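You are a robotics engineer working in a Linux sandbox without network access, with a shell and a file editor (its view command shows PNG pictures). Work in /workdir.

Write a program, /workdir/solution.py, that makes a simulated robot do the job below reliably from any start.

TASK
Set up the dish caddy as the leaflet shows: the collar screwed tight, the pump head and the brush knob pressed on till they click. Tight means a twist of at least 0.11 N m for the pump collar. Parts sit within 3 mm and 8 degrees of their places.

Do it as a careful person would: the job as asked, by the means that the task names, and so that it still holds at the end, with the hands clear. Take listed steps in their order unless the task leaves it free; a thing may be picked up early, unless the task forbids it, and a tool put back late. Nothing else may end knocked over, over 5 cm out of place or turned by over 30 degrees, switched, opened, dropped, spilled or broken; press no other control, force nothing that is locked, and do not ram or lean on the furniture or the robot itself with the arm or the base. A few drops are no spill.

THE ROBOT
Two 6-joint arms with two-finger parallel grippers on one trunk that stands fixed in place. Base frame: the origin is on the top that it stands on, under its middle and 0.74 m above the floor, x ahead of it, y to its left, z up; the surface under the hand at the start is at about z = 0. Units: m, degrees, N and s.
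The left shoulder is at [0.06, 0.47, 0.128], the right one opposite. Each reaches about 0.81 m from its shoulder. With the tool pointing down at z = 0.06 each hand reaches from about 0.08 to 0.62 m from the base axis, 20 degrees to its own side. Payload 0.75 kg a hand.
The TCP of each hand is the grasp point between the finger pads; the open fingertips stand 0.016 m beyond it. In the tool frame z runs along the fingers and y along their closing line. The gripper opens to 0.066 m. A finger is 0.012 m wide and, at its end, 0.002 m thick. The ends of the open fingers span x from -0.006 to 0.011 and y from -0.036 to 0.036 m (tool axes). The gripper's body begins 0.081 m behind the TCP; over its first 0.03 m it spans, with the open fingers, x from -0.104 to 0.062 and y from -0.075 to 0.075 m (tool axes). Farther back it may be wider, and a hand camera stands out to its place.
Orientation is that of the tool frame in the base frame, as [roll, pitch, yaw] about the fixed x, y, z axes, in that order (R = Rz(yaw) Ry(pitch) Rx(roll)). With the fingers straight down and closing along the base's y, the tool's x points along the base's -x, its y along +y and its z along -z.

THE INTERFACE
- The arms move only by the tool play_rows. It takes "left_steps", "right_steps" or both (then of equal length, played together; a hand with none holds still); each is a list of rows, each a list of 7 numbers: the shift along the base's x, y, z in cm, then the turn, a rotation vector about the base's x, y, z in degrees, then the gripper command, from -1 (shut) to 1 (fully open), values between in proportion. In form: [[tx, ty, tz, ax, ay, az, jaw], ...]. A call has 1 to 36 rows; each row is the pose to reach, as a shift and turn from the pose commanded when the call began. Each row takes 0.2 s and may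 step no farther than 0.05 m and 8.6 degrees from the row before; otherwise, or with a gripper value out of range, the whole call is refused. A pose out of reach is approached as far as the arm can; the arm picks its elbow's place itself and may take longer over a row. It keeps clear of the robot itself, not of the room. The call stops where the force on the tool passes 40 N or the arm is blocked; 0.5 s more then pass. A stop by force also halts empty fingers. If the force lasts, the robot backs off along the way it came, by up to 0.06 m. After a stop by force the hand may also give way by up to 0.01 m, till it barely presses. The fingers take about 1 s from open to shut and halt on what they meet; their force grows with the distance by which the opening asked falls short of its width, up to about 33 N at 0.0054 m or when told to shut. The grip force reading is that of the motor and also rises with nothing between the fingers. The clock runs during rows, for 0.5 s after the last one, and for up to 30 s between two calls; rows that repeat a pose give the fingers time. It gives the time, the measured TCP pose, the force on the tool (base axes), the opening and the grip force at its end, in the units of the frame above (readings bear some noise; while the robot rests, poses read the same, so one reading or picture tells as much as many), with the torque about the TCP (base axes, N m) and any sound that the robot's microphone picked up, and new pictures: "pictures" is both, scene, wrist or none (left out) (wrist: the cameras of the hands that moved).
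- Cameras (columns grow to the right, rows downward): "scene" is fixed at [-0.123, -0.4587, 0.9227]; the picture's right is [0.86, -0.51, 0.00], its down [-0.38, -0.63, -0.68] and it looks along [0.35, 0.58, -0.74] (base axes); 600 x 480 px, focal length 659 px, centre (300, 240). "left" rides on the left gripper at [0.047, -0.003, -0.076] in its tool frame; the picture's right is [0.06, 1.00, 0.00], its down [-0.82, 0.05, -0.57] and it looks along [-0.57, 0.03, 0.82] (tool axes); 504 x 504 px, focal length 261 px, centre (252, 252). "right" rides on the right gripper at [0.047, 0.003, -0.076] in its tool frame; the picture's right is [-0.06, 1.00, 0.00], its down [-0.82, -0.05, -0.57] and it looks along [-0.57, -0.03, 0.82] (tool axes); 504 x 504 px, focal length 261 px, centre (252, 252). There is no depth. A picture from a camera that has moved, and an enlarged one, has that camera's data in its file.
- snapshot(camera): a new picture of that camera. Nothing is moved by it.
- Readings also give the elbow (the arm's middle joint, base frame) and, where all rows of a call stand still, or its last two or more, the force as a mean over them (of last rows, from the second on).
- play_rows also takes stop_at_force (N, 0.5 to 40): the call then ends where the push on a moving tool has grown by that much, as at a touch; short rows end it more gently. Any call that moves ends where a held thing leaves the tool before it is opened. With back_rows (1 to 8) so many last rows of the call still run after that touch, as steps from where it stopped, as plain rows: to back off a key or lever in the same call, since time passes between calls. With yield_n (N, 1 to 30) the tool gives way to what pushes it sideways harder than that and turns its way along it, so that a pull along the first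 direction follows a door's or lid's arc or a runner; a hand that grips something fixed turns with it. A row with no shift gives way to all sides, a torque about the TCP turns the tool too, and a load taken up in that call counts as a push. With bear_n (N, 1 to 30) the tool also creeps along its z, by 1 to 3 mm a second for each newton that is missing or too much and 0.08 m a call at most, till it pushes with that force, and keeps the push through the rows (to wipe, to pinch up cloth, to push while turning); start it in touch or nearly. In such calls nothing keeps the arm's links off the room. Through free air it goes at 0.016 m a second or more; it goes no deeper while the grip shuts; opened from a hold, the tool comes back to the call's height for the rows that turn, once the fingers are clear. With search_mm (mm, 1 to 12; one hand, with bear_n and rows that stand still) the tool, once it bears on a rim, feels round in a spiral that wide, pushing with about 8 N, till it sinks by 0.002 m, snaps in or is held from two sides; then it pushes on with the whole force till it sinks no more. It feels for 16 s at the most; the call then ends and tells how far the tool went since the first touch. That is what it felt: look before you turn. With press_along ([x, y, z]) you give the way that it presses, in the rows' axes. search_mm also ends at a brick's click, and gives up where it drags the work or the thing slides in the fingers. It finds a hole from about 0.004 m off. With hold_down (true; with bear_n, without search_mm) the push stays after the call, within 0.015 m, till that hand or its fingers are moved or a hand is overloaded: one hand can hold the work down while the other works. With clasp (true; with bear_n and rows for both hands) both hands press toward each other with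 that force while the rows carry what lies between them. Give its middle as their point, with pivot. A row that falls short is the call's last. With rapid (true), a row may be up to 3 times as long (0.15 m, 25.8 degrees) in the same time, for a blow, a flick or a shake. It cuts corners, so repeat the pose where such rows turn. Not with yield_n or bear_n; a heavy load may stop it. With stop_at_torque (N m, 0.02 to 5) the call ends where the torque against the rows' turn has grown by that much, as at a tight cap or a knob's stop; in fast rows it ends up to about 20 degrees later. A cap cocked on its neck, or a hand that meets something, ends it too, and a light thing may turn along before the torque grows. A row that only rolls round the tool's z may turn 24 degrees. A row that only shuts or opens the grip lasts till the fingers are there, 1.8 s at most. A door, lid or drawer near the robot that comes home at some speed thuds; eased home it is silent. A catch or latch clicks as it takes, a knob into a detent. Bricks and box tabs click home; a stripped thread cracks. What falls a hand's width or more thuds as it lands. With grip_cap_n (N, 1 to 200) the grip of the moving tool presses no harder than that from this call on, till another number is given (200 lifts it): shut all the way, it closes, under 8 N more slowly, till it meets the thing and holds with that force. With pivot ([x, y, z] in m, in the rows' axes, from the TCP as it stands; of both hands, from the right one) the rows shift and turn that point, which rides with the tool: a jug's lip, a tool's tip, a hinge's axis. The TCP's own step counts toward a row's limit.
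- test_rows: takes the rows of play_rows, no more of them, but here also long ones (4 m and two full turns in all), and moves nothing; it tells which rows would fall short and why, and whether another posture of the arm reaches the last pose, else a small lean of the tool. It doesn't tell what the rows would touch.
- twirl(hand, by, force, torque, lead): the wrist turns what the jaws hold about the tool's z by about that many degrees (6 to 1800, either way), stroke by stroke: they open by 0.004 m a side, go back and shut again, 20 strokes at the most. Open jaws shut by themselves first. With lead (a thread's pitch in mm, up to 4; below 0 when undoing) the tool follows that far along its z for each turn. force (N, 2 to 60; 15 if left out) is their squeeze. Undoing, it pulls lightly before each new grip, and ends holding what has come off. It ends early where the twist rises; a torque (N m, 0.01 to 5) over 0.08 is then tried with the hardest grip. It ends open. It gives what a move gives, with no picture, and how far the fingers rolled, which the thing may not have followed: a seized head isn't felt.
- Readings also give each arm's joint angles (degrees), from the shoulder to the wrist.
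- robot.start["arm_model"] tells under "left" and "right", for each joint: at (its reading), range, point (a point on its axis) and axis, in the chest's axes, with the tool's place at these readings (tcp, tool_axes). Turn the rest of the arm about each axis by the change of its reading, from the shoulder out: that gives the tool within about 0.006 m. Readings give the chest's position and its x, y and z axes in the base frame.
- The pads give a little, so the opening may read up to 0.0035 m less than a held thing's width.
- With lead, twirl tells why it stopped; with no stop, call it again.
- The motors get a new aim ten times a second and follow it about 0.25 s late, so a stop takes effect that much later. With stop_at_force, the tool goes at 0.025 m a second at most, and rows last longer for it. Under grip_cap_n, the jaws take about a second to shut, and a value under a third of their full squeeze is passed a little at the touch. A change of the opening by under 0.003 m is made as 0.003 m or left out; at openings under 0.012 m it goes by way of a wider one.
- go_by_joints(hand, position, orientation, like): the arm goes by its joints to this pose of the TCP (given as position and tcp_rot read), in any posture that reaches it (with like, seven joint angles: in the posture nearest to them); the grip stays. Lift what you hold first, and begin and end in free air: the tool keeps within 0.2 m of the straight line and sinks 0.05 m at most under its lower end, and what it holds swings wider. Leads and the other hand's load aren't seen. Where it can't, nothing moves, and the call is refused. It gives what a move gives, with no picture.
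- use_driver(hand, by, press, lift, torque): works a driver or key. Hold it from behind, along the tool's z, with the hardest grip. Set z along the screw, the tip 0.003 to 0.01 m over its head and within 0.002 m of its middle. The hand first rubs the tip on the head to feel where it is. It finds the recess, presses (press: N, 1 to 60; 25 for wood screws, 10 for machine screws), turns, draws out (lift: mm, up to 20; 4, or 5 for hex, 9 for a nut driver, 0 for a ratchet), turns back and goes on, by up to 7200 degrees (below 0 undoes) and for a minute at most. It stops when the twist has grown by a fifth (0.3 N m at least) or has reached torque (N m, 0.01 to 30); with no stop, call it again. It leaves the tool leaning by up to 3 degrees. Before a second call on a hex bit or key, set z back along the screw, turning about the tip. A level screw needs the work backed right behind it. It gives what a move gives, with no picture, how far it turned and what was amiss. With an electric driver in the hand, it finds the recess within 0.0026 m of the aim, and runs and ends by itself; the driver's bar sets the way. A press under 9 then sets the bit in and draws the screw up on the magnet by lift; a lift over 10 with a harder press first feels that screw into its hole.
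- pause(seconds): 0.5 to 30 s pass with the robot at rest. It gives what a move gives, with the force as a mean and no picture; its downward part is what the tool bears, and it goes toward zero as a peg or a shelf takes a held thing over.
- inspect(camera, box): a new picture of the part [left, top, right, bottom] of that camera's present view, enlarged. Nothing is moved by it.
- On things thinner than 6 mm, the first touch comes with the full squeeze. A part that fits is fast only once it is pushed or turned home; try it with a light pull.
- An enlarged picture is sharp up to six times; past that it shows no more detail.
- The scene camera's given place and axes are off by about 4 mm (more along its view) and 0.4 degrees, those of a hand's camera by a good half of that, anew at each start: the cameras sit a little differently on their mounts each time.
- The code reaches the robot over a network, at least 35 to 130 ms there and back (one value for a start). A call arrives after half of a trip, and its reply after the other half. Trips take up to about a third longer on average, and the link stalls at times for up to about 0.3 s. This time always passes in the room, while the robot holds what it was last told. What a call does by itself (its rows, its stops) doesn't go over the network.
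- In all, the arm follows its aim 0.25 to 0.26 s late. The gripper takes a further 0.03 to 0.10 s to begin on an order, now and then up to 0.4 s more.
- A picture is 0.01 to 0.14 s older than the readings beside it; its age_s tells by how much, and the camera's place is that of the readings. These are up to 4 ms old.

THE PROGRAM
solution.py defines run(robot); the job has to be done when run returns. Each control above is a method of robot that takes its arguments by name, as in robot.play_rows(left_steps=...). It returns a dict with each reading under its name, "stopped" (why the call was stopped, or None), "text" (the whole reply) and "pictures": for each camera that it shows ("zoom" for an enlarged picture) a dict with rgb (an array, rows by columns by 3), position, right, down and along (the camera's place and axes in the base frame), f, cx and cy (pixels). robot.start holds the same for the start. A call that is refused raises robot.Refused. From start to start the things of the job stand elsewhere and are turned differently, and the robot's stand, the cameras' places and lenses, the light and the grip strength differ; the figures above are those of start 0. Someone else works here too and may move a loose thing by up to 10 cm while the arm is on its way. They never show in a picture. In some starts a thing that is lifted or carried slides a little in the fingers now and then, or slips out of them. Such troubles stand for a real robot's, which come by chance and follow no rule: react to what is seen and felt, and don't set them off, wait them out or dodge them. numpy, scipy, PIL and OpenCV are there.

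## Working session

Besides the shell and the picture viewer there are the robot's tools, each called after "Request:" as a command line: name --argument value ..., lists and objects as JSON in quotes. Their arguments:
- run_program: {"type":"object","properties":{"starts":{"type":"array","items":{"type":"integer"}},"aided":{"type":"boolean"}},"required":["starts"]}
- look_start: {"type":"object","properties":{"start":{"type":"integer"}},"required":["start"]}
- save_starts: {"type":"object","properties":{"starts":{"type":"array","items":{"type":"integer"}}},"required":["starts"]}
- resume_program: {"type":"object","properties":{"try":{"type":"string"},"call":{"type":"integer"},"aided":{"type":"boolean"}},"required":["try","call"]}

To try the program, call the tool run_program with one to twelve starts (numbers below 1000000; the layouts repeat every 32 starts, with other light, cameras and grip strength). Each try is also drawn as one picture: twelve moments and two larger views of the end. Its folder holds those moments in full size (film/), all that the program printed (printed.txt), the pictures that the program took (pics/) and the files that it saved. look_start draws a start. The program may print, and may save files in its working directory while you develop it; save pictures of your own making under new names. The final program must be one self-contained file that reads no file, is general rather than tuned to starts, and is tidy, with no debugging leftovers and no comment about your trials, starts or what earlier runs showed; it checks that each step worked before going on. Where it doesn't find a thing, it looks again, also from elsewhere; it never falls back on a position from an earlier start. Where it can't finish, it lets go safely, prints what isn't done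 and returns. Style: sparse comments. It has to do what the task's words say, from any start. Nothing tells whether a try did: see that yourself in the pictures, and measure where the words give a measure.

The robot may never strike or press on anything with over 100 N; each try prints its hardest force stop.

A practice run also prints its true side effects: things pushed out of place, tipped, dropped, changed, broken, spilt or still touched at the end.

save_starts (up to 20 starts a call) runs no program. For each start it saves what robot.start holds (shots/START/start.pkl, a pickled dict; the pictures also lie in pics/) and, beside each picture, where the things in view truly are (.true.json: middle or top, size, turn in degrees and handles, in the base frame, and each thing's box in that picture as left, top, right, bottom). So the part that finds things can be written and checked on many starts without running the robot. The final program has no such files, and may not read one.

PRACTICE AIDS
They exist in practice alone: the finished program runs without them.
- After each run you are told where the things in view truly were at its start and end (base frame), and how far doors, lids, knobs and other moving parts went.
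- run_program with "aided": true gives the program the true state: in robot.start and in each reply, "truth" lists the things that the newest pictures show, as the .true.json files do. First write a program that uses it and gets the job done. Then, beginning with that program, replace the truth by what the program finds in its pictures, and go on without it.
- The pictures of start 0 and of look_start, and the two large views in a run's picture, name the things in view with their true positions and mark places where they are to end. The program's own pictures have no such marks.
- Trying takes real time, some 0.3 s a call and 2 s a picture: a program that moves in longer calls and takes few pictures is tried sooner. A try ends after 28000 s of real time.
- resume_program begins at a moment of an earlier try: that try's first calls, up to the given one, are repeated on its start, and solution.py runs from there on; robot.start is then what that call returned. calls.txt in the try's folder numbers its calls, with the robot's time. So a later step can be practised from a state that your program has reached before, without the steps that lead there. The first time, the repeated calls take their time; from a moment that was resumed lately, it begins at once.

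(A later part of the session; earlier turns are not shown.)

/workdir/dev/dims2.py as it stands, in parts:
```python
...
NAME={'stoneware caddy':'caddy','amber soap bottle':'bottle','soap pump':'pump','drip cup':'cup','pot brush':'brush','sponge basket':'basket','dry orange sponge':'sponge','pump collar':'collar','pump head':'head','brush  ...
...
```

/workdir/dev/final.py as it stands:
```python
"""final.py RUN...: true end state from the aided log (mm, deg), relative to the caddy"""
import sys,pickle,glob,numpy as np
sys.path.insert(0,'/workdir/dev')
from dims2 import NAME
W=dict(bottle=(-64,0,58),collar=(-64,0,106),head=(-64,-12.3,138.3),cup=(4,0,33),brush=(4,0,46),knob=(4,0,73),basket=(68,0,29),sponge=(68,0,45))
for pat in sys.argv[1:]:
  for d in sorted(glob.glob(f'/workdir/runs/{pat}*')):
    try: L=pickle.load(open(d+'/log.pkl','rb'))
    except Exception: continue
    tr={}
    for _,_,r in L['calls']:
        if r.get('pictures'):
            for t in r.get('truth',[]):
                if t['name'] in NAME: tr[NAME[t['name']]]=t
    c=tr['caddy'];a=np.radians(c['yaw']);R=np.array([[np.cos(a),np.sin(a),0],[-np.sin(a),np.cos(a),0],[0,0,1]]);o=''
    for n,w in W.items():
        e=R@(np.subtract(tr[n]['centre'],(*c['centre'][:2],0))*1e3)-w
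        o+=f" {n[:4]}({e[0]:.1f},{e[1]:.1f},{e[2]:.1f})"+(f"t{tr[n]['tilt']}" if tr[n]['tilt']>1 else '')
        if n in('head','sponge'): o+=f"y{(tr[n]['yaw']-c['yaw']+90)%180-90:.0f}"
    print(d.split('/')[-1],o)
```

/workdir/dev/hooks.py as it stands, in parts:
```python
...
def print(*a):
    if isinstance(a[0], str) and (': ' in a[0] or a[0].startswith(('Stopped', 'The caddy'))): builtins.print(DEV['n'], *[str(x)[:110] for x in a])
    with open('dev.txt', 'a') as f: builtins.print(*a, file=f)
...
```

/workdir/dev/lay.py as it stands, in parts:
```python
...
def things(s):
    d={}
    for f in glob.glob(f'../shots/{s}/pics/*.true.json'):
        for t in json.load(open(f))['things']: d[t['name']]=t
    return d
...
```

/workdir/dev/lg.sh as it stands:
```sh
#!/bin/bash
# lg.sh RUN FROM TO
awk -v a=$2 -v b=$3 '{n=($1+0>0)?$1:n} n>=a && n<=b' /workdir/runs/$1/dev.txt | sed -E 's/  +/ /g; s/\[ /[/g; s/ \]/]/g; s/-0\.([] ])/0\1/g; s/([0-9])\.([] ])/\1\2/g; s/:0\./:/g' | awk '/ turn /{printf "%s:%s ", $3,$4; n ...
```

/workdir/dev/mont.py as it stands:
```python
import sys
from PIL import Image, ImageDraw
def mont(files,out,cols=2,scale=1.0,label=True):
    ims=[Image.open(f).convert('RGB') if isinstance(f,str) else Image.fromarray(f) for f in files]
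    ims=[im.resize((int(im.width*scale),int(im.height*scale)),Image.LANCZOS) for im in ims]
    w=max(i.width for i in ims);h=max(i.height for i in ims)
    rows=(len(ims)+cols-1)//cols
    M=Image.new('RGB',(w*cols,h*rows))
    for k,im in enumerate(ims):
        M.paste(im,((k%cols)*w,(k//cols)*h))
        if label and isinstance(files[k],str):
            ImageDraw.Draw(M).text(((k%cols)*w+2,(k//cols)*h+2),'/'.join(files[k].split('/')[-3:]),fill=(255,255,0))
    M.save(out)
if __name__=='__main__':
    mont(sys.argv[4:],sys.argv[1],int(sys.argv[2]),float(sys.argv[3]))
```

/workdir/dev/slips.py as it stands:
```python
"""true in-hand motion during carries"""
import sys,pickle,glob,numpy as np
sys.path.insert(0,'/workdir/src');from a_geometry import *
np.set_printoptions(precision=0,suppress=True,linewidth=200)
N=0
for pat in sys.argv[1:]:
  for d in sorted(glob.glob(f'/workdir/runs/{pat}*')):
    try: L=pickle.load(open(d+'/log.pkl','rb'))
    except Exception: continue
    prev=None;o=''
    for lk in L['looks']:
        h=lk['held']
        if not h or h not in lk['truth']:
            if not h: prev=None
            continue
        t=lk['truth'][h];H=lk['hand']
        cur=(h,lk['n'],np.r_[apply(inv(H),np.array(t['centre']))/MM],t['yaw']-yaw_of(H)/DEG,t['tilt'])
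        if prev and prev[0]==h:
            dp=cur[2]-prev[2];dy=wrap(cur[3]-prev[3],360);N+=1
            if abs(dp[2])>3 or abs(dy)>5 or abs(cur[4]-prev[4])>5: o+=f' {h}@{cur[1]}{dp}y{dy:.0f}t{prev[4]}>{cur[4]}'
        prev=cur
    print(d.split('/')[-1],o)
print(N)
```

Request:
run_program --starts '[129,131,132,148,149,151,155,156,157,158,159,147]' --aided true

```text
start 129: the program ran to its end; ended at 708 s after 401 calls; force stops 0; side effects: none; picture: runs/025_start129/film.png
truly, at the start (base frame, m): stoneware caddy middle [0.327, 0.169, 0.017], turned -90.0 degrees; amber soap bottle middle [0.33, 0.488, 0.052], turned 4.0 degrees; soap pump middle [0.394, 0.396, 0.068], turned -64.0 degrees; drip cup middle [0.262, 0.372, 0.013], turned -5.0 degrees; pot brush middle [0.45, 0.125, 0.023], turned 58.0 degrees; sponge basket middle [0.431, -0.003, 0.023], turned -85.0 degrees; dry orange sponge middle [0.323, 0.019, 0.036], turned 58.0 degrees; pump collar middle [0.464, 0.366, 0.008], turned -3.0 degrees; pump head middle [0.233, 0.247, 0.009], turned 89.0 degrees; brush knob middle [0.176, -0.011, 0.014], turned 74.0 degrees; burr ring middle [0.405, -0.365, 0.012], turned -90.0 degrees; shaft bridge middle [0.325, -0.37, 0.008], turned -90.0 degrees; mill case middle [0.365, -0.24, 0.037], turned -90.0 degrees; wooden pump holder middle [0.394, 0.396, 0.023], turned -64.0 degrees; coffee mill leaflet middle [0.614, -0.24, 0.133], turned -90.0 degrees; burr shaft middle [0.415, -0.13, 0.052], turned -90.0 degrees
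truly, at the end (base frame, m): stoneware caddy middle [0.328, 0.169, 0.017], turned -91.0 degrees; amber soap bottle middle [0.328, 0.232, 0.058], turned -1.0 degrees; drip cup middle [0.328, 0.164, 0.033], turned -36.0 degrees; pot brush middle [0.329, 0.164, 0.046], turned 127.0 degrees; sponge basket middle [0.328, 0.101, 0.029], turned 90.0 degrees; dry orange sponge middle [0.329, 0.1, 0.045], turned 90.0 degrees; pump collar middle [0.328, 0.232, 0.106], turned 60.0 degrees; pump head middle [0.316, 0.232, 0.138], turned -90.0 degrees; brush knob middle [0.329, 0.164, 0.073], turned -24.0 degrees; wooden pump holder middle [0.394, 0.396, 0.023], turned -64.0 degrees; mill crank middle [0.255, -0.377, 0.019], turned -90.0 degrees; shaft bridge middle [0.325, -0.37, 0.008], turned -90.0 degrees; burr ring middle [0.405, -0.365, 0.012], turned -90.0 degrees; mill case middle [0.365, -0.24, 0.037], turned -90.0 degrees; grounds drawer middle [0.245, -0.242, 0.018], turned 0.0 degrees; coarse strainer middle [0.3, 0.72, 0.019], turned -90.0 degrees
401 The caddy is set up.

start 131: the program ran to its end; ended at 407 s after 204 calls; force stops 0; side effects: none; picture: runs/025_start131/film.png
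truly, at the start (base frame, m): stoneware caddy middle [0.348, 0.218, 0.017], turned -97.0 degrees; amber soap bottle middle [0.195, 0.221, 0.052], turned -17.0 degrees; soap pump middle [0.369, 0.404, 0.068], turned -120.0 degrees; drip cup middle [0.087, 0.237, 0.013], turned 85.0 degrees; pot brush middle [0.165, -0.023, 0.023], turned 165.0 degrees; sponge basket middle [0.237, 0.058, 0.023], turned -110.0 degrees; dry orange sponge middle [0.457, 0.313, 0.036], turned 148.0 degrees; pump collar middle [0.406, 0.52, 0.008], turned 73.0 degrees; pump head middle [0.46, 0.425, 0.009], turned 7.0 degrees; brush knob middle [0.322, 0.056, 0.014], turned 91.0 degrees; burr ring middle [0.405, -0.365, 0.012], turned -90.0 degrees; shaft bridge middle [0.325, -0.37, 0.008], turned -90.0 degrees; mill crank middle [0.255, -0.377, 0.019], turned -90.0 degrees; wooden pump holder middle [0.369, 0.404, 0.023], turned -120.0 degrees; mill case middle [0.365, -0.24, 0.037], turned -90.0 degrees; coffee mill leaflet middle [0.614, -0.24, 0.133], turned -90.0 degrees
truly, at the end (base frame, m): stoneware caddy middle [0.348, 0.217, 0.017], turned -97.0 degrees; amber soap bottle middle [0.356, 0.281, 0.058], turned 82.0 degrees; soap pump middle [0.356, 0.28, 0.079], turned -141.0 degrees; drip cup middle [0.087, 0.237, 0.013], turned 85.0 degrees; pot brush middle [0.165, -0.023, 0.023], turned 165.0 degrees; sponge basket middle [0.237, 0.058, 0.023], turned -110.0 degrees; dry orange sponge middle [0.457, 0.313, 0.036], turned 148.0 degrees; pump collar middle [0.356, 0.281, 0.106], turned 111.0 degrees; pump head middle [0.46, 0.425, 0.009], turned 7.0 degrees; brush knob middle [0.322, 0.056, 0.014], turned 91.0 degrees; wooden pump holder middle [0.369, 0.404, 0.023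], turned -120.0 degrees; mill crank middle [0.255, -0.377, 0.019], turned -90.0 degrees; shaft bridge middle [0.325, -0.37, 0.008], turned -90.0 degrees; burr ring middle [0.405, -0.365, 0.012], turned -90.0 degrees; mill case middle [0.365, -0.24, 0.037], turned -90.0 degrees; grounds drawer middle [0.245, -0.242, 0.018], turned 0.0 degrees
196 head: there is no way to grip it
197 head: there is no way to grip it
198 head: there is no way to grip it
199 head: there is no way to grip it
200 head: there is no way to grip it
201 head: there is no way to grip it
202 head: there is no way to grip it
203 Stopped: the head could not be fitted
204 Not done: head, cup, brush, knob, basket, sponge

start 132: the program ran to its end; ended at 694 s after 398 calls; force stops 0; side effects: none; picture: runs/025_start132/film.png
truly, at the start (base frame, m): stoneware caddy middle [0.195, 0.225, 0.017], turned 2.0 degrees; amber soap bottle middle [0.344, 0.139, 0.052], turned 91.0 degrees; soap pump middle [0.213, 0.392, 0.068], turned -102.0 degrees; drip cup middle [0.447, 0.358, 0.013], turned -101.0 degrees; pot brush middle [0.135, 0.051, 0.023], turned 52.0 degrees; sponge basket middle [0.443, 0.063, 0.023], turned 99.0 degrees; dry orange sponge middle [0.308, -0.042, 0.036], turned -74.0 degrees; pump collar middle [0.231, 0.087, 0.008], turned -78.0 degrees; pump head middle [0.338, 0.242, 0.009], turned 59.0 degrees; brush knob middle [0.219, 0.031, 0.014], turned -17.0 degrees; burr ring middle [0.405, -0.365, 0.012], turned -90.0 degrees; shaft bridge middle [0.325, -0.37, 0.008], turned -90.0 degrees; mill crank middle [0.255, -0.377, 0.019], turned -90.0 degrees; mill case middle [0.365, -0.24, 0.037], turned -90.0 degrees; wooden pump holder middle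 [0.213, 0.391, 0.023], turned -102.0 degrees; coffee mill leaflet middle [0.614, -0.24, 0.133], turned -90.0 degrees
truly, at the end (base frame, m): stoneware caddy middle [0.195, 0.224, 0.017], turned 2.0 degrees; amber soap bottle middle [0.132, 0.222, 0.058], turned 92.0 degrees; drip cup middle [0.2, 0.224, 0.033], turned -29.0 degrees; pot brush middle [0.2, 0.224, 0.046], turned 71.0 degrees; sponge basket middle [0.263, 0.226, 0.029], turned -178.0 degrees; dry orange sponge middle [0.263, 0.225, 0.045], turned -178.0 degrees; pump collar middle [0.132, 0.222, 0.106], turned -97.0 degrees; pump head middle [0.132, 0.21, 0.139], turned 2.0 degrees; brush knob middle [0.2, 0.224, 0.073], turned -155.0 degrees; mill crank middle [0.255, -0.377, 0.019], turned -90.0 degrees; shaft bridge middle [0.325, -0.37, 0.008], turned -90.0 degrees; wooden pump holder middle [0.213, 0.391, 0.023], turned -102.0 degrees; burr ring middle [0.405, -0.365, 0.012], turned -90.0 degrees; mill case middle [0.365, -0.24, 0.037], turned -90.0 degrees; coarse strainer middle [0.3, 0.72, 0.019], turned -90.0 degrees; grounds drawer middle [0.245, -0.242, 0.018], turned 0.0 degrees
398 The caddy is set up.

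start 148: the program ran to its end; ended at 725 s after 403 calls; force stops 0; side effects: none; picture: runs/025_start148/film.png
truly, at the start (base frame, m): stoneware caddy middle [0.305, 0.16, 0.017], turned -90.0 degrees; amber soap bottle middle [0.206, 0.277, 0.052], turned -92.0 degrees; soap pump middle [0.354, 0.379, 0.068], turned -79.0 degrees; drip cup middle [0.323, 0.471, 0.013], turned 88.0 degrees; pot brush middle [0.353, -0.012, 0.023], turned 23.0 degrees; sponge basket middle [0.097, 0.021, 0.023], turned 10.0 degrees; dry orange sponge middle [0.229, -0.015, 0.036], turned -19.0 degrees; pump collar middle [0.172, 0.377, 0.008], turned -96.0 degrees; pump head middle [0.416, 0.13, 0.009], turned -137.0 degrees; brush knob middle [0.166, 0.189, 0.014], turned 42.0 degrees; burr shaft middle [0.365, -0.18, 0.052], turned -90.0 degrees; knurled grind nut middle [0.3, -0.17, 0.005], turned -90.0 degrees; bean hopper middle [0.215, -0.165, 0.017], turned -90.0 degrees; wooden pump holder middle [0.354, 0.379, 0.023], turned -79.0 degrees; mill case middle [0.315, -0.29, 0.037], turned -90.0 degrees; dish caddy leaflet middle [0.564, 0.16, 0.133], turned -90.0 degrees
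truly, at the end (base frame, m): stoneware caddy middle [0.306, 0.16, 0.017], turned -90.0 degrees; amber soap bottle middle [0.306, 0.223, 0.058], turned -90.0 degrees; soap pump middle [0.306, 0.223, 0.079], turned -112.0 degrees; drip cup middle [0.306, 0.155, 0.033], turned 28.0 degrees; pot brush middle [0.306, 0.155, 0.046], turned -133.0 degrees; sponge basket middle [0.306, 0.091, 0.029], turned 90.0 degrees; dry orange sponge middle [0.306, 0.092, 0.045], turned 90.0 degrees; pump collar middle [0.306, 0.223, 0.106], turned -168.0 degrees; pump head middle [0.293, 0.223, 0.138], turned -90.0 degrees; brush knob middle [0.306, 0.155, 0.073], turned 92.0 degrees; wooden pump holder middle [0.355, 0.378, 0.023], turned -79.0 degrees; burr ring middle [0.355, -0.415, 0.012], turned -90.0 degrees; shaft bridge middle [0.275, -0.42, 0.008], turned -90.0 degrees; mill case middle [0.315, -0.29, 0.037], turned -90.0 degrees; coarse strainer middle [0.25, 0.67, 0.019], turned -90.0 degrees; coffee mill leaflet middle [0.564, -0.29, 0.133], turned -90.0 degrees
403 The caddy is set up.

start 149: the program ran to its end; ended at 739 s after 402 calls; force stops 0; side effects: none; picture: runs/025_start149/film.png
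truly, at the start (base frame, m): stoneware caddy middle [0.347, 0.145, 0.017], turned 151.0 degrees; amber soap bottle middle [0.409, 0.332, 0.052], turned -14.0 degrees; soap pump middle [0.204, 0.324, 0.068], turned -82.0 degrees; drip cup middle [0.268, 0.003, 0.013], turned -2.0 degrees; pot brush middle [0.159, -0.081, 0.023], turned -18.0 degrees; sponge basket middle [0.142, 0.224, 0.023], turned -179.0 degrees; dry orange sponge middle [0.38, 0.001, 0.036], turned 88.0 degrees; pump collar middle [0.288, 0.276, 0.008], turned 106.0 degrees; pump head middle [0.327, 0.347, 0.009], turned -89.0 degrees; brush knob middle [0.193, 0.134, 0.014], turned 145.0 degrees; burr ring middle [0.355, -0.415, 0.012], turned -90.0 degrees; mill case middle [0.315, -0.29, 0.037], turned -90.0 degrees; coffee mill leaflet middle [0.564, -0.29, 0.133], turned -90.0 degrees; wooden pump holder middle [0.204, 0.324, 0.023], turned -82.0 degrees; grounds drawer middle [0.195, -0.292, 0.018], turned 0.0 degrees; burr shaft middle [0.365, -0.18, 0.052], turned -90.0 degrees
truly, at the end (base frame, m): stoneware caddy middle [0.348, 0.144, 0.017], turned 151.0 degrees; amber soap bottle middle [0.403, 0.113, 0.058], turned -29.0 degrees; soap pump middle [0.403, 0.113, 0.079], turned -75.0 degrees; drip cup middle [0.344, 0.145, 0.033], turned 177.0 degrees; pot brush middle [0.345, 0.146, 0.046], turned 70.0 degrees; sponge basket middle [0.289, 0.177, 0.029], turned 151.0 degrees; dry orange sponge middle [0.288, 0.177, 0.045], turned -29.0 degrees; pump collar middle [0.403, 0.113, 0.106], turned 91.0 degrees; pump head middle [0.409, 0.124, 0.138], turned 151.0 degrees; brush knob middle [0.345, 0.146, 0.073], turned -172.0 degrees; burr ring middle [0.355, -0.415, 0.012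], turned -90.0 degrees; shaft bridge middle [0.275, -0.42, 0.008], turned -90.0 degrees; mill crank middle [0.205, -0.427, 0.019], turned -90.0 degrees; mill case middle [0.315, -0.29, 0.037], turned -90.0 degrees; wooden pump holder middle [0.205, 0.323, 0.023], turned -82.0 degrees; coarse strainer middle [0.25, 0.67, 0.019], turned -90.0 degrees
402 The caddy is set up.

start 151: the program ran to its end; ended at 720 s after 411 calls; force stops 0; side effects: none; picture: runs/025_start151/film.png
truly, at the start (base frame, m): stoneware caddy middle [0.361, 0.218, 0.017], turned -88.0 degrees; amber soap bottle middle [0.259, 0.298, 0.052], turned -166.0 degrees; soap pump middle [0.402, 0.399, 0.068], turned -97.0 degrees; drip cup middle [0.261, 0.209, 0.013], turned -100.0 degrees; pot brush middle [0.212, 0.442, 0.023], turned 158.0 degrees; sponge basket middle [0.179, -0.028, 0.023], turned 124.0 degrees; dry orange sponge middle [0.428, -0.063, 0.036], turned 55.0 degrees; pump collar middle [0.473, 0.328, 0.008], turned 51.0 degrees; pump head middle [0.193, 0.111, 0.009], turned -161.0 degrees; brush knob middle [0.351, 0.049, 0.014], turned 33.0 degrees; burr ring middle [0.405, -0.365, 0.012], turned -90.0 degrees; shaft bridge middle [0.325, -0.37, 0.008], turned -90.0 degrees; mill crank middle [0.255, -0.377, 0.019], turned -90.0 degrees; mill case middle [0.365, -0.24, 0.037], turned -90.0 degrees; wooden pump holder middle [0.402, 0.399, 0.023], turned -97.0 degrees; coffee mill leaflet middle [0.614, -0.24, 0.133], turned -90.0 degrees
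truly, at the end (base frame, m): stoneware caddy middle [0.362, 0.218, 0.017], turned -88.0 degrees; amber soap bottle middle [0.36, 0.281, 0.058], turned -88.0 degrees; drip cup middle [0.362, 0.213, 0.033], turned -62.0 degrees; pot brush middle [0.362, 0.214, 0.046], turned 121.0 degrees; sponge basket middle [0.364, 0.149, 0.029], turned 92.0 degrees; dry orange sponge middle [0.365, 0.149, 0.045], turned 92.0 degrees; pump collar middle [0.36, 0.281, 0.106], turned -39.0 degrees; pump head middle [0.347, 0.281, 0.138], turned -88.0 degrees; brush knob middle [0.362, 0.214, 0.073], turned 158.0 degrees; wooden pump holder middle [0.403, 0.399, 0.023], turned -97.0 degrees; mill crank middle [0.255, -0.377, 0.019], turned -90.0 degrees; shaft bridge middle [0.325, -0.37, 0.008], turned -90.0 degrees; burr ring middle [0.405, -0.365, 0.012], turned -90.0 degrees; mill case middle [0.365, -0.24, 0.037], turned -90.0 degrees; grounds drawer middle [0.245, -0.242, 0.018], turned 0.0 degrees; coarse strainer middle [0.3, 0.72, 0.019], turned -90.0 degrees
314 basket: stopped in row 8 (left hand): the held thing left the tool; the commanded pose is now the measured one
411 The caddy is set up.

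start 155: the program ran to its end; ended at 687 s after 370 calls; force stops 0; side effects: none; picture: runs/025_start155/film.png
truly, at the start (base frame, m): stoneware caddy middle [0.343, 0.196, 0.017], turned 72.0 degrees; amber soap bottle middle [0.207, 0.438, 0.052], turned 7.0 degrees; soap pump middle [0.354, 0.384, 0.068], turned -76.0 degrees; drip cup middle [0.14, 0.354, 0.013], turned -76.0 degrees; pot brush middle [0.364, -0.005, 0.023], turned -81.0 degrees; sponge basket middle [0.107, 0.197, 0.023], turned -111.0 degrees; dry orange sponge middle [0.264, 0.034, 0.036], turned 110.0 degrees; pump collar middle [0.358, 0.457, 0.008], turned 108.0 degrees; pump head middle [0.427, 0.384, 0.009], turned -111.0 degrees; brush knob middle [0.434, 0.007, 0.014], turned -64.0 degrees; burr ring middle [0.405, -0.365, 0.012], turned -90.0 degrees; shaft bridge middle [0.325, -0.37, 0.008], turned -90.0 degrees; mill case middle [0.365, -0.24, 0.037], turned -90.0 degrees; wooden pump holder middle [0.354, 0.384, 0.023], turned -76.0 degrees; coffee mill leaflet middle [0.614, -0.24, 0.133], turned -90.0 degrees; burr shaft middle [0.415, -0.13, 0.052], turned -90.0 degrees
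truly, at the end (base frame, m): stoneware caddy middle [0.343, 0.195, 0.017], turned 72.0 degrees; amber soap bottle middle [0.324, 0.133, 0.058], turned -108.0 degrees; drip cup middle [0.345, 0.198, 0.033], turned 9.0 degrees; pot brush middle [0.344, 0.198, 0.046], turned -120.0 degrees; sponge basket middle [0.364, 0.259, 0.029], turned -108.0 degrees; dry orange sponge middle [0.366, 0.258, 0.045], turned -108.0 degrees; pump collar middle [0.324, 0.133, 0.106], turned 5.0 degrees; pump head middle [0.336, 0.129, 0.139], turned 72.0 degrees; brush knob middle [0.344, 0.198, 0.073], turned -84.0 degrees; wooden pump holder middle [0.354, 0.384, 0.023], turned -76.0 degrees; mill crank middle [0.255, -0.377, 0.019], turned -90.0 degrees; shaft bridge middle [0.325, -0.37, 0.008], turned -90.0 degrees; burr ring middle [0.405, -0.365, 0.012], turned -90.0 degrees; mill case middle [0.365, -0.24, 0.037], turned -90.0 degrees; grounds drawer middle [0.245, -0.242, 0.018], turned 0.0 degrees; coarse strainer middle [0.3, 0.72, 0.019], turned -90.0 degrees
370 The caddy is set up.

start 156: the program ran to its end; ended at 652 s after 371 calls; force stops 0; side effects: none; picture: runs/025_start156/film.png
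truly, at the start (base frame, m): stoneware caddy middle [0.284, 0.17, 0.017], turned 167.0 degrees; amber soap bottle middle [0.276, 0.439, 0.052], turned 161.0 degrees; soap pump middle [0.225, 0.287, 0.068], turned -111.0 degrees; drip cup middle [0.093, 0.276, 0.013], turned 21.0 degrees; pot brush middle [0.045, 0.114, 0.023], turned -3.0 degrees; sponge basket middle [0.291, 0.032, 0.023], turned 34.0 degrees; dry orange sponge middle [0.192, -0.065, 0.036], turned -177.0 degrees; pump collar middle [0.081, 0.002, 0.008], turned -8.0 degrees; pump head middle [0.319, 0.324, 0.009], turned -114.0 degrees; brush knob middle [0.389, -0.02, 0.014], turned 168.0 degrees; burr ring middle [0.355, -0.415, 0.012], turned -90.0 degrees; shaft bridge middle [0.275, -0.42, 0.008], turned -90.0 degrees; mill case middle [0.315, -0.29, 0.037], turned -90.0 degrees; coffee mill leaflet middle [0.564, -0.29, 0.133], turned -90.0 degrees; mill crank middle [0.205, -0.427, 0.019], turned -90.0 degrees; wooden pump holder middle [0.225, 0.286, 0.023], turned -111.0 degrees
truly, at the end (base frame, m): stoneware caddy middle [0.285, 0.169, 0.017], turned 167.0 degrees; amber soap bottle middle [0.347, 0.153, 0.058], turned 167.0 degrees; drip cup middle [0.281, 0.169, 0.033], turned -65.0 degrees; pot brush middle [0.28, 0.17, 0.046], turned -157.0 degrees; sponge basket middle [0.218, 0.184, 0.029], turned -13.0 degrees; dry orange sponge middle [0.218, 0.184, 0.045], turned 167.0 degrees; pump collar middle [0.347, 0.153, 0.106], turned -65.0 degrees; pump head middle [0.351, 0.165, 0.138], turned 166.0 degrees; brush knob middle [0.28, 0.17, 0.073], turned 179.0 degrees; burr ring middle [0.355, -0.415, 0.012], turned -90.0 degrees; shaft bridge middle [0.275, -0.42, 0.008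], turned -90.0 degrees; mill crank middle [0.205, -0.427, 0.019], turned -90.0 degrees; mill case middle [0.315, -0.29, 0.037], turned -90.0 degrees; wooden pump holder middle [0.225, 0.287, 0.023], turned -111.0 degrees; coarse strainer middle [0.25, 0.67, 0.019], turned -90.0 degrees; coffee mill leaflet middle [0.564, -0.29, 0.133], turned -90.0 degrees
371 The caddy is set up.

start 157: the program ran to its end; ended at 705 s after 388 calls; force stops 0; side effects: none; picture: runs/025_start157/film.png
truly, at the start (base frame, m): stoneware caddy middle [0.305, 0.143, 0.017], turned -91.0 degrees; amber soap bottle middle [0.325, 0.309, 0.052], turned 150.0 degrees; soap pump middle [0.392, 0.391, 0.068], turned -76.0 degrees; drip cup middle [0.158, 0.156, 0.013], turned 128.0 degrees; pot brush middle [0.16, -0.04, 0.023], turned 1.0 degrees; sponge basket middle [0.41, 0.157, 0.023], turned -157.0 degrees; dry orange sponge middle [0.334, -0.023, 0.036], turned 132.0 degrees; pump collar middle [0.115, 0.251, 0.008], turned -12.0 degrees; pump head middle [0.012, 0.268, 0.009], turned 141.0 degrees; brush knob middle [0.076, 0.069, 0.014], turned 76.0 degrees; burr ring middle [0.355, -0.415, 0.012], turned -90.0 degrees; shaft bridge middle [0.275, -0.42, 0.008], turned -90.0 degrees; mill case middle [0.315, -0.29, 0.037], turned -90.0 degrees; wooden pump holder middle [0.392, 0.391, 0.023], turned -76.0 degrees; coffee mill leaflet middle [0.564, -0.29, 0.133], turned -90.0 degrees; mill crank middle [0.205, -0.427, 0.019], turned -90.0 degrees
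truly, at the end (base frame, m): stoneware caddy middle [0.306, 0.142, 0.017], turned -91.0 degrees; amber soap bottle middle [0.308, 0.206, 0.058], turned 179.0 degrees; drip cup middle [0.306, 0.138, 0.033], turned 134.0 degrees; pot brush middle [0.305, 0.138, 0.046], turned -178.0 degrees; sponge basket middle [0.305, 0.074, 0.029], turned -91.0 degrees; dry orange sponge middle [0.303, 0.076, 0.045], turned -91.0 degrees; pump collar middle [0.308, 0.206, 0.106], turned 23.0 degrees; pump head middle [0.295, 0.206, 0.138], turned -92.0 degrees; brush knob middle [0.305, 0.138, 0.073], turned 7.0 degrees; wooden pump holder middle [0.391, 0.39, 0.023], turned -76.0 degrees; burr ring middle [0.355, -0.415, 0.012], turned -90.0 degrees; shaft bridge middle [0.275, -0.42, 0.008], turned -90.0 degrees; mill crank middle [0.205, -0.427, 0.019], turned -90.0 degrees; mill case middle [0.315, -0.29, 0.037], turned -90.0 degrees; coarse strainer middle [0.25, 0.67, 0.019], turned -90.0 degrees; coffee mill leaflet middle [0.564, -0.29, 0.133], turned -90.0 degrees
388 The caddy is set up.

start 158: the program ran to its end; ended at 654 s after 352 calls; force stops 0; side effects: none; picture: runs/025_start158/film.png
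truly, at the start (base frame, m): stoneware caddy middle [0.267, 0.13, 0.017], turned -100.0 degrees; amber soap bottle middle [0.234, 0.384, 0.052], turned 61.0 degrees; soap pump middle [0.322, 0.398, 0.068], turned -78.0 degrees; drip cup middle [0.389, 0.12, 0.013], turned 56.0 degrees; pot brush middle [0.267, -0.019, 0.023], turned -27.0 degrees; sponge basket middle [0.133, 0.074, 0.023], turned -21.0 degrees; dry orange sponge middle [0.141, -0.078, 0.036], turned -154.0 degrees; pump collar middle [0.396, 0.333, 0.008], turned 32.0 degrees; pump head middle [0.11, 0.316, 0.009], turned -124.0 degrees; brush knob middle [0.2, 0.283, 0.014], turned -175.0 degrees; burr ring middle [0.355, -0.415, 0.012], turned -90.0 degrees; mill case middle [0.315, -0.29, 0.037], turned -90.0 degrees; coffee mill leaflet middle [0.564, -0.29, 0.133], turned -90.0 degrees; wooden pump holder middle [0.322, 0.398, 0.023], turned -78.0 degrees; grounds drawer middle [0.195, -0.292, 0.018], turned 0.0 degrees; burr shaft middle [0.365, -0.18, 0.052], turned -90.0 degrees
truly, at the end (base frame, m): stoneware caddy middle [0.267, 0.13, 0.017], turned -100.0 degrees; amber soap bottle middle [0.279, 0.192, 0.058], turned 80.0 degrees; soap pump middle [0.279, 0.192, 0.079], turned -120.0 degrees; drip cup middle [0.267, 0.125, 0.033], turned 72.0 degrees; pot brush middle [0.267, 0.125, 0.046], turned 164.0 degrees; sponge basket middle [0.256, 0.062, 0.029], turned 80.0 degrees; dry orange sponge middle [0.257, 0.062, 0.045], turned -100.0 degrees; pump collar middle [0.279, 0.192, 0.106], turned 57.0 degrees; pump head middle [0.267, 0.194, 0.138], turned -100.0 degrees; brush knob middle [0.267, 0.125, 0.073], turned -47.0 degrees; wooden pump holder middle [0.322, 0.398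, 0.023], turned -78.0 degrees; burr ring middle [0.355, -0.415, 0.012], turned -90.0 degrees; shaft bridge middle [0.275, -0.42, 0.008], turned -90.0 degrees; mill case middle [0.315, -0.29, 0.037], turned -90.0 degrees; coarse strainer middle [0.25, 0.67, 0.019], turned -90.0 degrees; coffee mill leaflet middle [0.564, -0.29, 0.133], turned -90.0 degrees
352 The caddy is set up.

start 159: the program ran to its end; ended at 718 s after 394 calls; force stops 0; side effects: none; picture: runs/025_start159/film.png
truly, at the start (base frame, m): stoneware caddy middle [0.307, 0.19, 0.017], turned 84.0 degrees; amber soap bottle middle [0.395, 0.436, 0.052], turned 164.0 degrees; soap pump middle [0.315, 0.389, 0.068], turned -80.0 degrees; drip cup middle [0.45, 0.088, 0.013], turned 33.0 degrees; pot brush middle [0.176, 0.022, 0.023], turned -160.0 degrees; sponge basket middle [0.316, -0.02, 0.023], turned 91.0 degrees; dry orange sponge middle [0.448, -0.056, 0.036], turned -118.0 degrees; pump collar middle [0.451, 0.194, 0.008], turned -17.0 degrees; pump head middle [0.251, 0.454, 0.009], turned -112.0 degrees; brush knob middle [0.2, 0.132, 0.014], turned 25.0 degrees; burr ring middle [0.405, -0.415, 0.012], turned -90.0 degrees; shaft bridge middle [0.325, -0.42, 0.008], turned -90.0 degrees; mill crank middle [0.255, -0.427, 0.019], turned -90.0 degrees; mill case middle [0.365, -0.29, 0.037], turned -90.0 degrees; wooden pump holder middle [0.315, 0.389, 0.023], turned -80.0 degrees; coffee mill leaflet middle [0.614, -0.29, 0.133], turned -90.0 degrees
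truly, at the end (base frame, m): stoneware caddy middle [0.308, 0.189, 0.017], turned 84.0 degrees; amber soap bottle middle [0.302, 0.124, 0.058], turned -6.0 degrees; drip cup middle [0.309, 0.192, 0.033], turned -157.0 degrees; pot brush middle [0.309, 0.193, 0.046], turned 179.0 degrees; sponge basket middle [0.315, 0.256, 0.029], turned 84.0 degrees; dry orange sponge middle [0.314, 0.257, 0.045], turned -96.0 degrees; pump collar middle [0.302, 0.124, 0.106], turned 16.0 degrees; pump head middle [0.314, 0.123, 0.138], turned 84.0 degrees; brush knob middle [0.309, 0.193, 0.073], turned 24.0 degrees; wooden pump holder middle [0.316, 0.389, 0.023], turned -80.0 degrees; mill crank middle [0.255, -0.427, 0.019], turned -90.0 degrees; shaft bridge middle [0.325, -0.42, 0.008], turned -90.0 degrees; burr ring middle [0.405, -0.415, 0.012], turned -90.0 degrees; mill case middle [0.365, -0.29, 0.037], turned -90.0 degrees; grounds drawer middle [0.245, -0.292, 0.018], turned 0.0 degrees; mesh filter middle [0.205, 0.69, 0.023], turned -90.0 degrees
394 The caddy is set up.

start 147: the program ran to its end; ended at 653 s after 371 calls; force stops 0; side effects: none; picture: runs/025_start147/film.png
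truly, at the start (base frame, m): stoneware caddy middle [0.363, 0.219, 0.017], turned -80.0 degrees; amber soap bottle middle [0.236, 0.298, 0.052], turned 135.0 degrees; soap pump middle [0.2, 0.379, 0.068], turned -128.0 degrees; drip cup middle [0.14, 0.053, 0.013], turned 36.0 degrees; pot brush middle [0.254, 0.05, 0.023], turned 51.0 degrees; sponge basket middle [0.357, 0.054, 0.023], turned -66.0 degrees; dry orange sponge middle [0.472, 0.152, 0.036], turned 160.0 degrees; pump collar middle [0.394, 0.433, 0.008], turned 122.0 degrees; pump head middle [0.271, 0.411, 0.009], turned 161.0 degrees; brush knob middle [0.432, 0.051, 0.014], turned -2.0 degrees; burr ring middle [0.405, -0.365, 0.012], turned -90.0 degrees; shaft bridge middle [0.325, -0.37, 0.008], turned -90.0 degrees; mill crank middle [0.255, -0.377, 0.019], turned -90.0 degrees; wooden pump holder middle [0.2, 0.379, 0.023], turned -128.0 degrees; mill case middle [0.365, -0.24, 0.037], turned -90.0 degrees; coffee mill leaflet middle [0.614, -0.24, 0.133], turned -90.0 degrees
truly, at the end (base frame, m): stoneware caddy middle [0.364, 0.218, 0.017], turned -80.0 degrees; amber soap bottle middle [0.354, 0.281, 0.058], turned 100.0 degrees; drip cup middle [0.365, 0.214, 0.033], turned 24.0 degrees; pot brush middle [0.365, 0.214, 0.046], turned 53.0 degrees; sponge basket middle [0.376, 0.151, 0.029], turned -80.0 degrees; dry orange sponge middle [0.378, 0.151, 0.045], turned 100.0 degrees; pump collar middle [0.354, 0.281, 0.106], turned 89.0 degrees; pump head middle [0.341, 0.279, 0.139], turned -80.0 degrees; brush knob middle [0.365, 0.214, 0.073], turned 146.0 degrees; mill crank middle [0.255, -0.377, 0.019], turned -90.0 degrees; shaft bridge middle [0.325, -0.37, 0.008], turned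 -90.0 degrees; burr ring middle [0.405, -0.365, 0.012], turned -90.0 degrees; wooden pump holder middle [0.201, 0.378, 0.023], turned -128.0 degrees; mill case middle [0.365, -0.24, 0.037], turned -90.0 degrees; grounds drawer middle [0.245, -0.242, 0.018], turned 0.0 degrees; coarse strainer middle [0.3, 0.72, 0.019], turned -90.0 degrees
371 The caddy is set up.
```

```bash
cd /workdir/dev; python3 final.py 025; grep -h -E "misfit [a-z]+ ([4-9][0-9]|[0-9]{3})| spin -?([3-9]|[0-9]{2})" ../runs/025*/dev.txt; sh lg.sh 025_start131 1 25 200; sh lg.sh 025_start131 190 205; python3 slips.py 025
```

```text
025_start129  bott(1.0,-1.1,0.0) coll(1.0,-1.1,0.0) head(1.2,-0.8,-0.3)t2y1 cup(1.0,0.1,0.0) brus(1.0,1.1,0.0) knob(1.0,1.1,0.0) bask(-0.0,1.2,0.0) spon(1.0,2.2,0.0)y1
025_start131  bott(-0.5,0.1,0.0) coll(-0.5,0.1,0.0) head(-156.1,98.1,-129.3)y-76 cup(8.0,-261.5,-20.0) brus(256.5,-152.4,-23.0) knob(159.0,-6.2,-59.0) bask(103.3,-90.8,-6.0) spon(-176.6,96.5,-9.0)y65
025_start132  bott(1.0,0.2,0.0) coll(1.0,0.2,0.0) head(0.5,0.5,0.7)y0 cup(1.0,-0.2,0.0) brus(1.0,-0.2,0.0) knob(1.0,-0.2,0.0) bask(0.0,-0.4,0.0) spon(-0.0,-1.4,0.0)y0
025_start147  bott(0.2,1.1,0.0) coll(0.2,1.1,0.0) head(-0.1,0.2,0.7)y0 cup(0.1,0.3,0.0) brus(0.1,0.3,0.0) knob(0.1,0.3,0.0) bask(0.1,0.2,0.0) spon(0.4,2.2,0.0)y0
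025_start148  bott(1.0,0.0,0.0) coll(1.0,0.0,0.0) head(1.0,-0.7,-0.3)t2y0 cup(1.0,-0.0,0.0) brus(1.0,-0.0,0.0) knob(1.0,-0.0,0.0) bask(1.0,-0.0,0.0) spon(0.0,-0.0,0.0)y0
025_start149  bott(0.9,0.4,0.0) coll(0.9,0.4,0.0) head(1.0,0.2,-0.3)y0 cup(-0.0,1.1,0.0) brus(-0.4,-0.3,0.0) knob(-0.4,-0.3,0.0) bask(-0.4,-0.3,0.0) spon(0.5,0.2,0.0)y0
025_start151  bott(1.0,0.2,0.0) coll(1.0,0.2,0.0) head(0.5,-0.5,-0.3)y0 cup(1.0,-0.2,0.0) brus(-0.0,-0.1,0.0) knob(-0.0,-0.1,0.0) bask(1.0,-0.4,0.0) spon(1.1,0.6,0.0)y0
025_start155  bott(-0.8,-1.1,0.0) coll(-0.8,-1.1,0.0) head(-0.9,-1.4,0.7)y0 cup(-0.5,-1.0,0.0) brus(-0.8,-0.0,0.0) knob(-0.8,-0.0,0.0) bask(-0.6,-0.2,0.0) spon(-1.0,-2.4,0.0)y0
025_start156  bott(-0.0,1.6,0.0) coll(-0.0,1.6,0.0) head(-1.2,1.4,-0.3)y-1 cup(-0.1,0.9,0.0) brus(1.1,0.2,0.0) knob(1.1,0.2,0.0) bask(0.7,0.5,0.0) spon(0.7,0.5,0.0)y0
025_start157  bott(-0.0,0.9,0.0) coll(-0.0,0.9,0.0) head(0.2,0.2,-0.3)y-1 cup(-0.0,0.1,0.0) brus(0.0,-0.9,0.0) knob(0.0,-0.9,0.0) bask(0.0,0.2,0.0) spon(-2.0,-1.8,0.0)y0
025_start158  bott(0.9,1.1,0.0) coll(0.9,1.1,0.0) head(1.0,1.2,-0.3)y0 cup(0.9,0.9,0.0) brus(0.9,0.9,0.0) knob(0.9,0.9,0.0) bask(0.9,1.0,0.0) spon(0.7,2.0,0.0)y0
025_start159  bott(-1.3,-0.8,0.0) coll(-1.3,-0.8,0.0) head(-1.0,-0.6,-0.3)y0 cup(-0.9,-0.7,0.0) brus(0.1,-0.6,0.0) knob(0.1,-0.6,0.0) bask(-0.6,0.0,0.0) spon(0.3,1.1,0.0)y0
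295 misfit knob 65
383 misfit sponge 51
400 misfit sponge 44
307 misfit knob 74
370 misfit sponge 43
201 spin 9.8
385 misfit sponge 75
394 misfit sponge 47
199 spin 4.0
23 gauged 7 of 8
23 found holder 81 [366.3 411.3]
23 found head 79 [456 446]
23 found sponge 79 [457.6 321.5]
23 found collar 79 [402 528.1]
23 found cup 77 [87.5 239.6]
23 found knob 77 [326.3 62.4]
23 found basket 73 [239.8 63.3]
23 found brush 64 [169.5 -19.5]
23 found bottle 53 [195.5 226.2]
error [-0.2 -0.1 0.1 3 0.7 0 0.1 0 0.1 0.1 0.1 0 -0.1 0.1 0 0.1 0 0] cpu 27
leaflets [array([608.5, 224]), array([622.5, -234]), array([526.5, 650])]
caddy[-0.1 5.7] holder[-2.1 6.3] pump[-2.1 6.3] head[-3.8 19.7] sponge[-0.7 8] collar[-3.8 7.2] cup[0 2.9] knob[2.9 5.9] basket[2 4.8] brush[3.3 3.6] bottle[0 4.6]
23 plan bottle [0.2 180 90 0]
25 look caddy:78 cup:81 basket:68 bottle:74 [-0.1 0.1 0 0.1 0.1 0] 
720:4 726:16 732:13 738:28 196 look caddy:84 holder:81 pump:71 sponge:89 collar:72 bottle:77 [0.1 0 0.2 -0.1 0.1 0] 
196 sits? collar 72 73 1 [0.1 0.3 0.1 0.1 -0.2 0]
196 misfit collar 0
196 relay? inf inf
196 plan head [inf 70 70 -18]
head: there is no way to grip it
197 relay? inf inf
197 plan head [inf 70 70 -18]
head: there is no way to grip it
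198 relay? inf inf
198 plan head [inf 70 70 -18]
head: there is no way to grip it
199 relay? inf inf
199 plan head [inf 70 70 -18]
head: there is no way to grip it
200 relay? inf inf
200 plan head [inf 70 70 -18]
head: there is no way to grip it
201 relay? inf inf
201 plan head [inf 70 70 -18]
head: there is no way to grip it
202 relay? inf inf
202 plan head [inf 70 70 -18]
head: there is no way to grip it
Stopped: the head could not be fitted
Not done: head, cup, brush, knob, basket, sponge
cpu 43 calls 204 time 406.6
025_start129 
025_start131 
025_start132  basket@336[-8.  9.  8.]y0t0>2 sponge@366[11.  8. -3.]y0t0>2
025_start147 
025_start148  bottle@35[ 1. -0.  3.]y-0t0>1 collar@104[ 0.  1. -0.]y-0t1>10 head@201[-0. -3.  0.]y10t0>2
025_start149 
025_start151 
025_start155  cup@231[10. -8.  4.]y-0t0>2
025_start156  bottle@36[-1.  1.  3.]y0t0>1 basket@325[-2. -2.  5.]y0t0>0 sponge@350[ 0. -1.  6.]y0t0>0
025_start157  collar@94[-2.  1. -1.]y9t0>0 sponge@360[-16.  -0.   4.]y-1t0>2
025_start158 
025_start159 
401
```

```bash
cd /workdir; grep -h leaflets runs/02[35]*/dev.txt | sed 's/array//g; s/  */ /g'; ls runs/025_start131/pics | head -30; python3 dev/mont.py tmp/m.png 3 0.9 $(ls runs/025_start131/pics/*left.png | sed -n 5,10p)
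```

```text
leaflets [([618.5, 14. ]), ([620.5, 434. ]), ([ 620.5, -408. ])]
leaflets [([562.5, -86. ]), ([564.5, 334. ])]
leaflets [([560.5, 154. ]), ([ 558.5, -296. ])]
leaflets [([618.5, 212. ]), ([ 620.5, -242. ]), ([508.5, 650. ])]
leaflets [([554.5, 52. ]), ([ 550.5, -370. ]), ([556.5, 472. ])]
leaflets [([564.5, 160. ]), ([ 562.5, -262. ])]
leaflets [([568.5, -4. ]), ([570.5, 416. ]), ([ 566.5, -426. ])]
leaflets [([ 620.5, -126. ]), ([598.5, 294. ])]
leaflets [([568.5, 156. ]), ([ 566.5, -294. ])]
leaflets [([562.5, 154. ]), ([ 560.5, -294. ]), ([518.5, 584. ])]
leaflets [([556.5, 214. ]), ([ 558.5, -294. ])]
leaflets [([564.5, 308. ]), ([ 618.5, -234. ])]
leaflets [([618.5, 214. ]), ([ 620.5, -236. ]), ([516.5, 650. ])]
leaflets [([608.5, 224. ]), ([ 622.5, -234. ]), ([526.5, 650. ])]
leaflets [([610.5, 206. ]), ([ 606.5, -246. ])]
leaflets [([610.5, -74. ]), ([614.5, 346. ])]
leaflets [([564.5, 158. ]), ([ 562.5, -292. ])]
leaflets [([560.5, -96. ]), ([564.5, 324. ])]
leaflets [([616.5, 210. ]), ([ 616.5, -240. ]), ([506.5, 650. ])]
leaflets [([ 626.5, -228. ]), ([594.5, 262. ])]
leaflets [([570.5, 156. ]), ([ 568.5, -292. ])]
leaflets [([560.5, 150. ]), ([ 554.5, -296. ])]
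leaflets [([556.5, 214. ]), ([ 558.5, -296. ])]
leaflets [([610.5, 152. ]), ([ 606.5, -298. ]), ([556.5, 606. ])]
000_left.json
000_left.png
000_right.json
000_right.png
000_scene.json
000_scene.png
004_left.json
004_left.png
005_left.json
005_left.png
006_left.json
006_left.png
009_left.json
009_left.png
011_left.json
011_left.png
014_left.json
014_left.png
017_left.json
017_left.png
019_left.json
019_left.png
022_left.json
022_left.png
026_left.json
026_left.png
031_left.json
031_left.png
034_left.json
034_left.png
```

View /workdir/tmp/m.png

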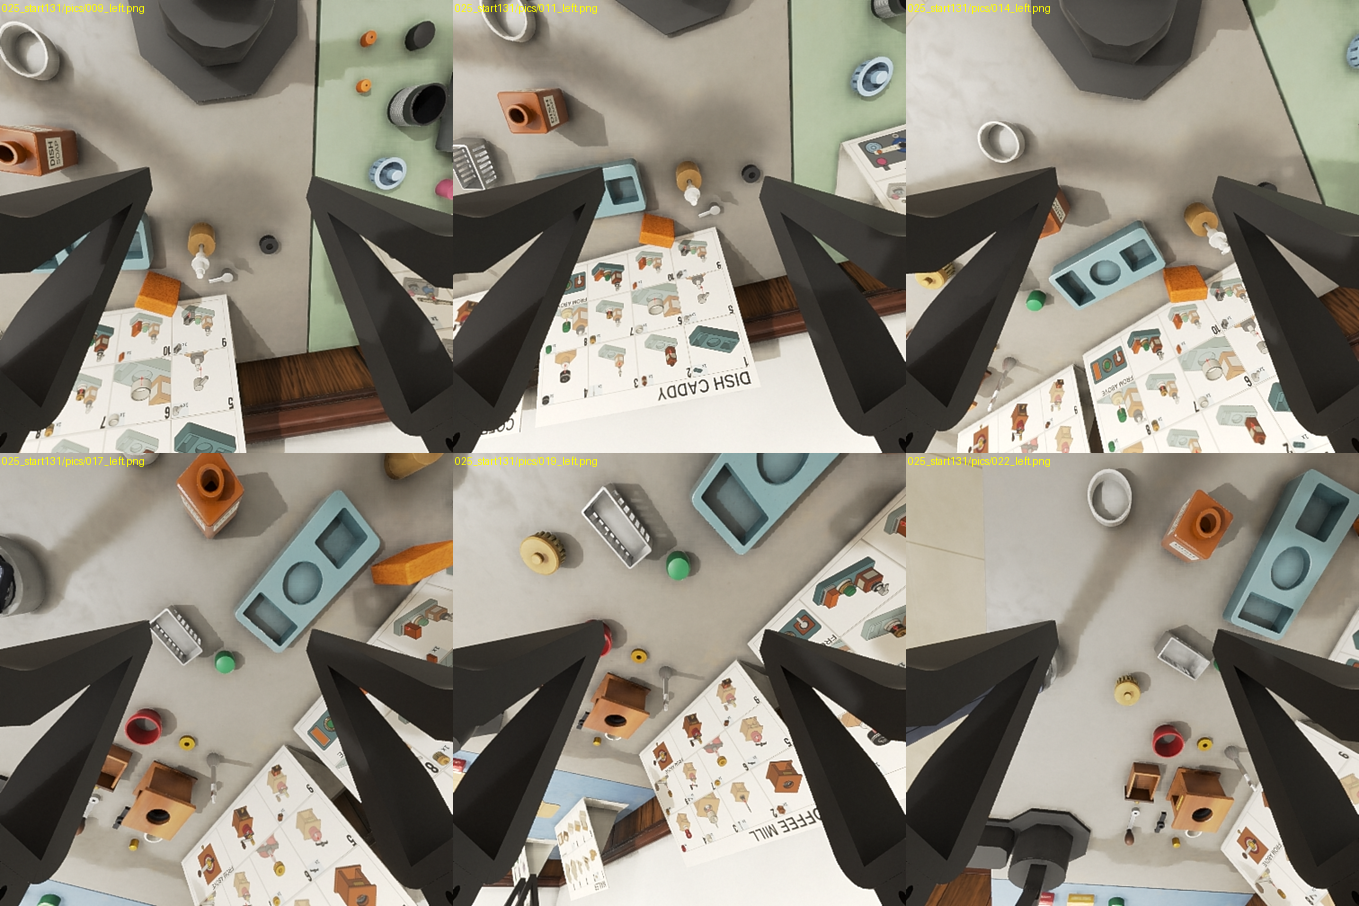

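```bash
cd /workdir/dev; cat lay.py | head -20; python3 - <<'E'
from lay import things,NAME
import numpy as np
for s in range(32):
    d=things(s);print(s,[(n[:6],round(t['centre'][0]*1e3),round(t['centre'][1]*1e3)) for n,t in d.items() if 'leaflet' in n], 'maxx',max((round(t['centre'][0]*1e3),round(t['centre'][1]*1e3),NAME[n]) for n,t in d.items() if n in NAME),end=' | ' if s%2==0 else '\n')
E
cat sv3.py | head -40
```

```text
import json,glob,numpy as np,pickle
from dims2 import NAME
def things(s):
    d={}
    for f in glob.glob(f'../shots/{s}/pics/*.true.json'):
        for t in json.load(open(f))['things']: d[t['name']]=t
    return d
if __name__=='__main__':
  A=[things(s) for s in range(32)]
  names=sorted({n for d in A for n in d})
  for n in names:
    L=[d[n] for d in A if n in d];c=np.array([t.get('centre',t.get('middle',[0,0,0])) for t in L])
    if n not in NAME and c[:,1].max()>-.35 and c[:,1].min()<.75: print(n,len(L),c.min(0),c.max(0),L[0].get('size'),min(t.get('yaw',0) for t in L),max(t.get('yaw',0) for t in L))
  for s,d in enumerate(A):
    lf=[t for n,t in d.items() if 'caddy leaflet' in n];o=f'{s} '
    if lf:
        lf=lf[0];a=np.radians(lf['yaw']);
        x,n=max((t['centre'][0],NAME[n]) for n,t in d.items() if n in NAME)
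        o+=f"leaf {lf['centre'][:2]} {lf['yaw']} foot {lf['centre'][0]-.0965:.3f} maxx {n} {x}"
    sh=[t for n,t in d.items() if 'shaft' in n or 'cone' in n]
0 [('coffee', 614, -290)] maxx (462, -88, 'knob') | 1 [('coffee', 614, -240)] maxx (464, 366, 'collar')
2 [] maxx (413, 41, 'sponge') | 3 [('coffee', 614, -240)] maxx (460, 425, 'head')
4 [('coffee', 614, -240)] maxx (447, 358, 'cup') | 5 [('coffee', 564, -240), ('dish c', 564, 210)] maxx (415, 253, 'collar')
6 [('dish c', 564, 160)] maxx (412, 53, 'head') | 7 [('coffee', 614, -240)] maxx (445, 360, 'bottle')
8 [('coffee', 564, -290)] maxx (390, 0, 'sponge') | 9 [('coffee', 564, -290)] maxx (388, 159, 'brush')
10 [] maxx (390, 177, 'caddy') | 11 [('coffee', 614, -240)] maxx (448, 174, 'sponge')
12 [('dish c', 564, 160)] maxx (380, 411, 'cup') | 13 [('coffee', 564, -290)] maxx (400, 208, 'sponge')
14 [('dish c', 555, 177)] maxx (399, 315, 'pump') | 15 [('coffee', 564, -240)] maxx (411, 140, 'basket')
16 [('dish c', 564, 160)] maxx (406, 317, 'head') | 17 [] maxx (456, 217, 'bottle')
18 [('dish c', 609, 221), ('coffee', 614, -240)] maxx (427, -15, 'sponge') | 19 [('coffee', 614, -240)] maxx (472, 152, 'sponge')
20 [('dish c', 564, 160)] maxx (416, 130, 'head') | 21 [('coffee', 564, -290)] maxx (409, 332, 'bottle')
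22 [('coffee', 564, -290)] maxx (393, 321, 'head') | 23 [('coffee', 614, -240)] maxx (473, 328, 'collar')
24 [('coffee', 564, -290)] maxx (399, 335, 'bottle') | 25 [('coffee', 564, -290)] maxx (403, -47, 'sponge')
26 [('coffee', 564, -290)] maxx (403, 331, 'bottle') | 27 [('coffee', 614, -240)] maxx (434, 7, 'knob')
28 [('coffee', 564, -290)] maxx (389, -20, 'knob') | 29 [('coffee', 564, -290)] maxx (410, 157, 'basket')
30 [('coffee', 564, -290)] maxx (396, 333, 'collar') | 31 [('coffee', 614, -290)] maxx (451, 194, 'collar')
from sv import *
import glob
from scipy.optimize import least_squares
for run in sorted(glob.glob('../runs/*'))[-2:]:
    O=replay(run.split('/')[-1]);k=next(i for i,o in enumerate(O) if o['rows']==1);O=O[k:]
    st=pickle.load(open(run+'/log.pkl','rb'))['calls'][0][2];A=Arm(type('R',(),dict(start=st)),'left')
    E=np.array([untwist(inv(A.links(o['c'])[-1])@A.links(o['q'])[-1]) for o in O[-25:]])/spread(1,1,1,1)
    print('ring',E.std(0),'lag1',np.array([np.corrcoef(E[1:,j],E[:-1,j])[0,1] for j in range(6)]))
    print(np.corrcoef(E.T)[[0,1],[4,3]])
    c=np.array([o['c'] for o in O])/DEG;q=np.array([o['q'] for o in O])/DEG;R=[]
    for j in range(6):
        def f(p):
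            b,off,cr=p;x=c[1:146,j]+off;pr=np.clip(q[:145,j],x-b,x+b);pr+=cr*(x-pr)
            return (q[1:146,j]-pr)
        r=least_squares(f,[.3,-(c-q)[:146,j].mean(),.05]);R.append(r.fun);print(j,r.x,r.fun.std().round(2))
    S=A.sensitivity(O[0]['q'])[:,:6];X=(S@np.array(R)*DEG).T/spread(1,1,1,1);mv=np.array([np.abs(o['dc']).max()>1e-5 for o in O[1:146]])
    print('cart small',X[:41].std(0),'big',X[52:][mv[52:]].std(0),'still',X[~mv].std(0))
```

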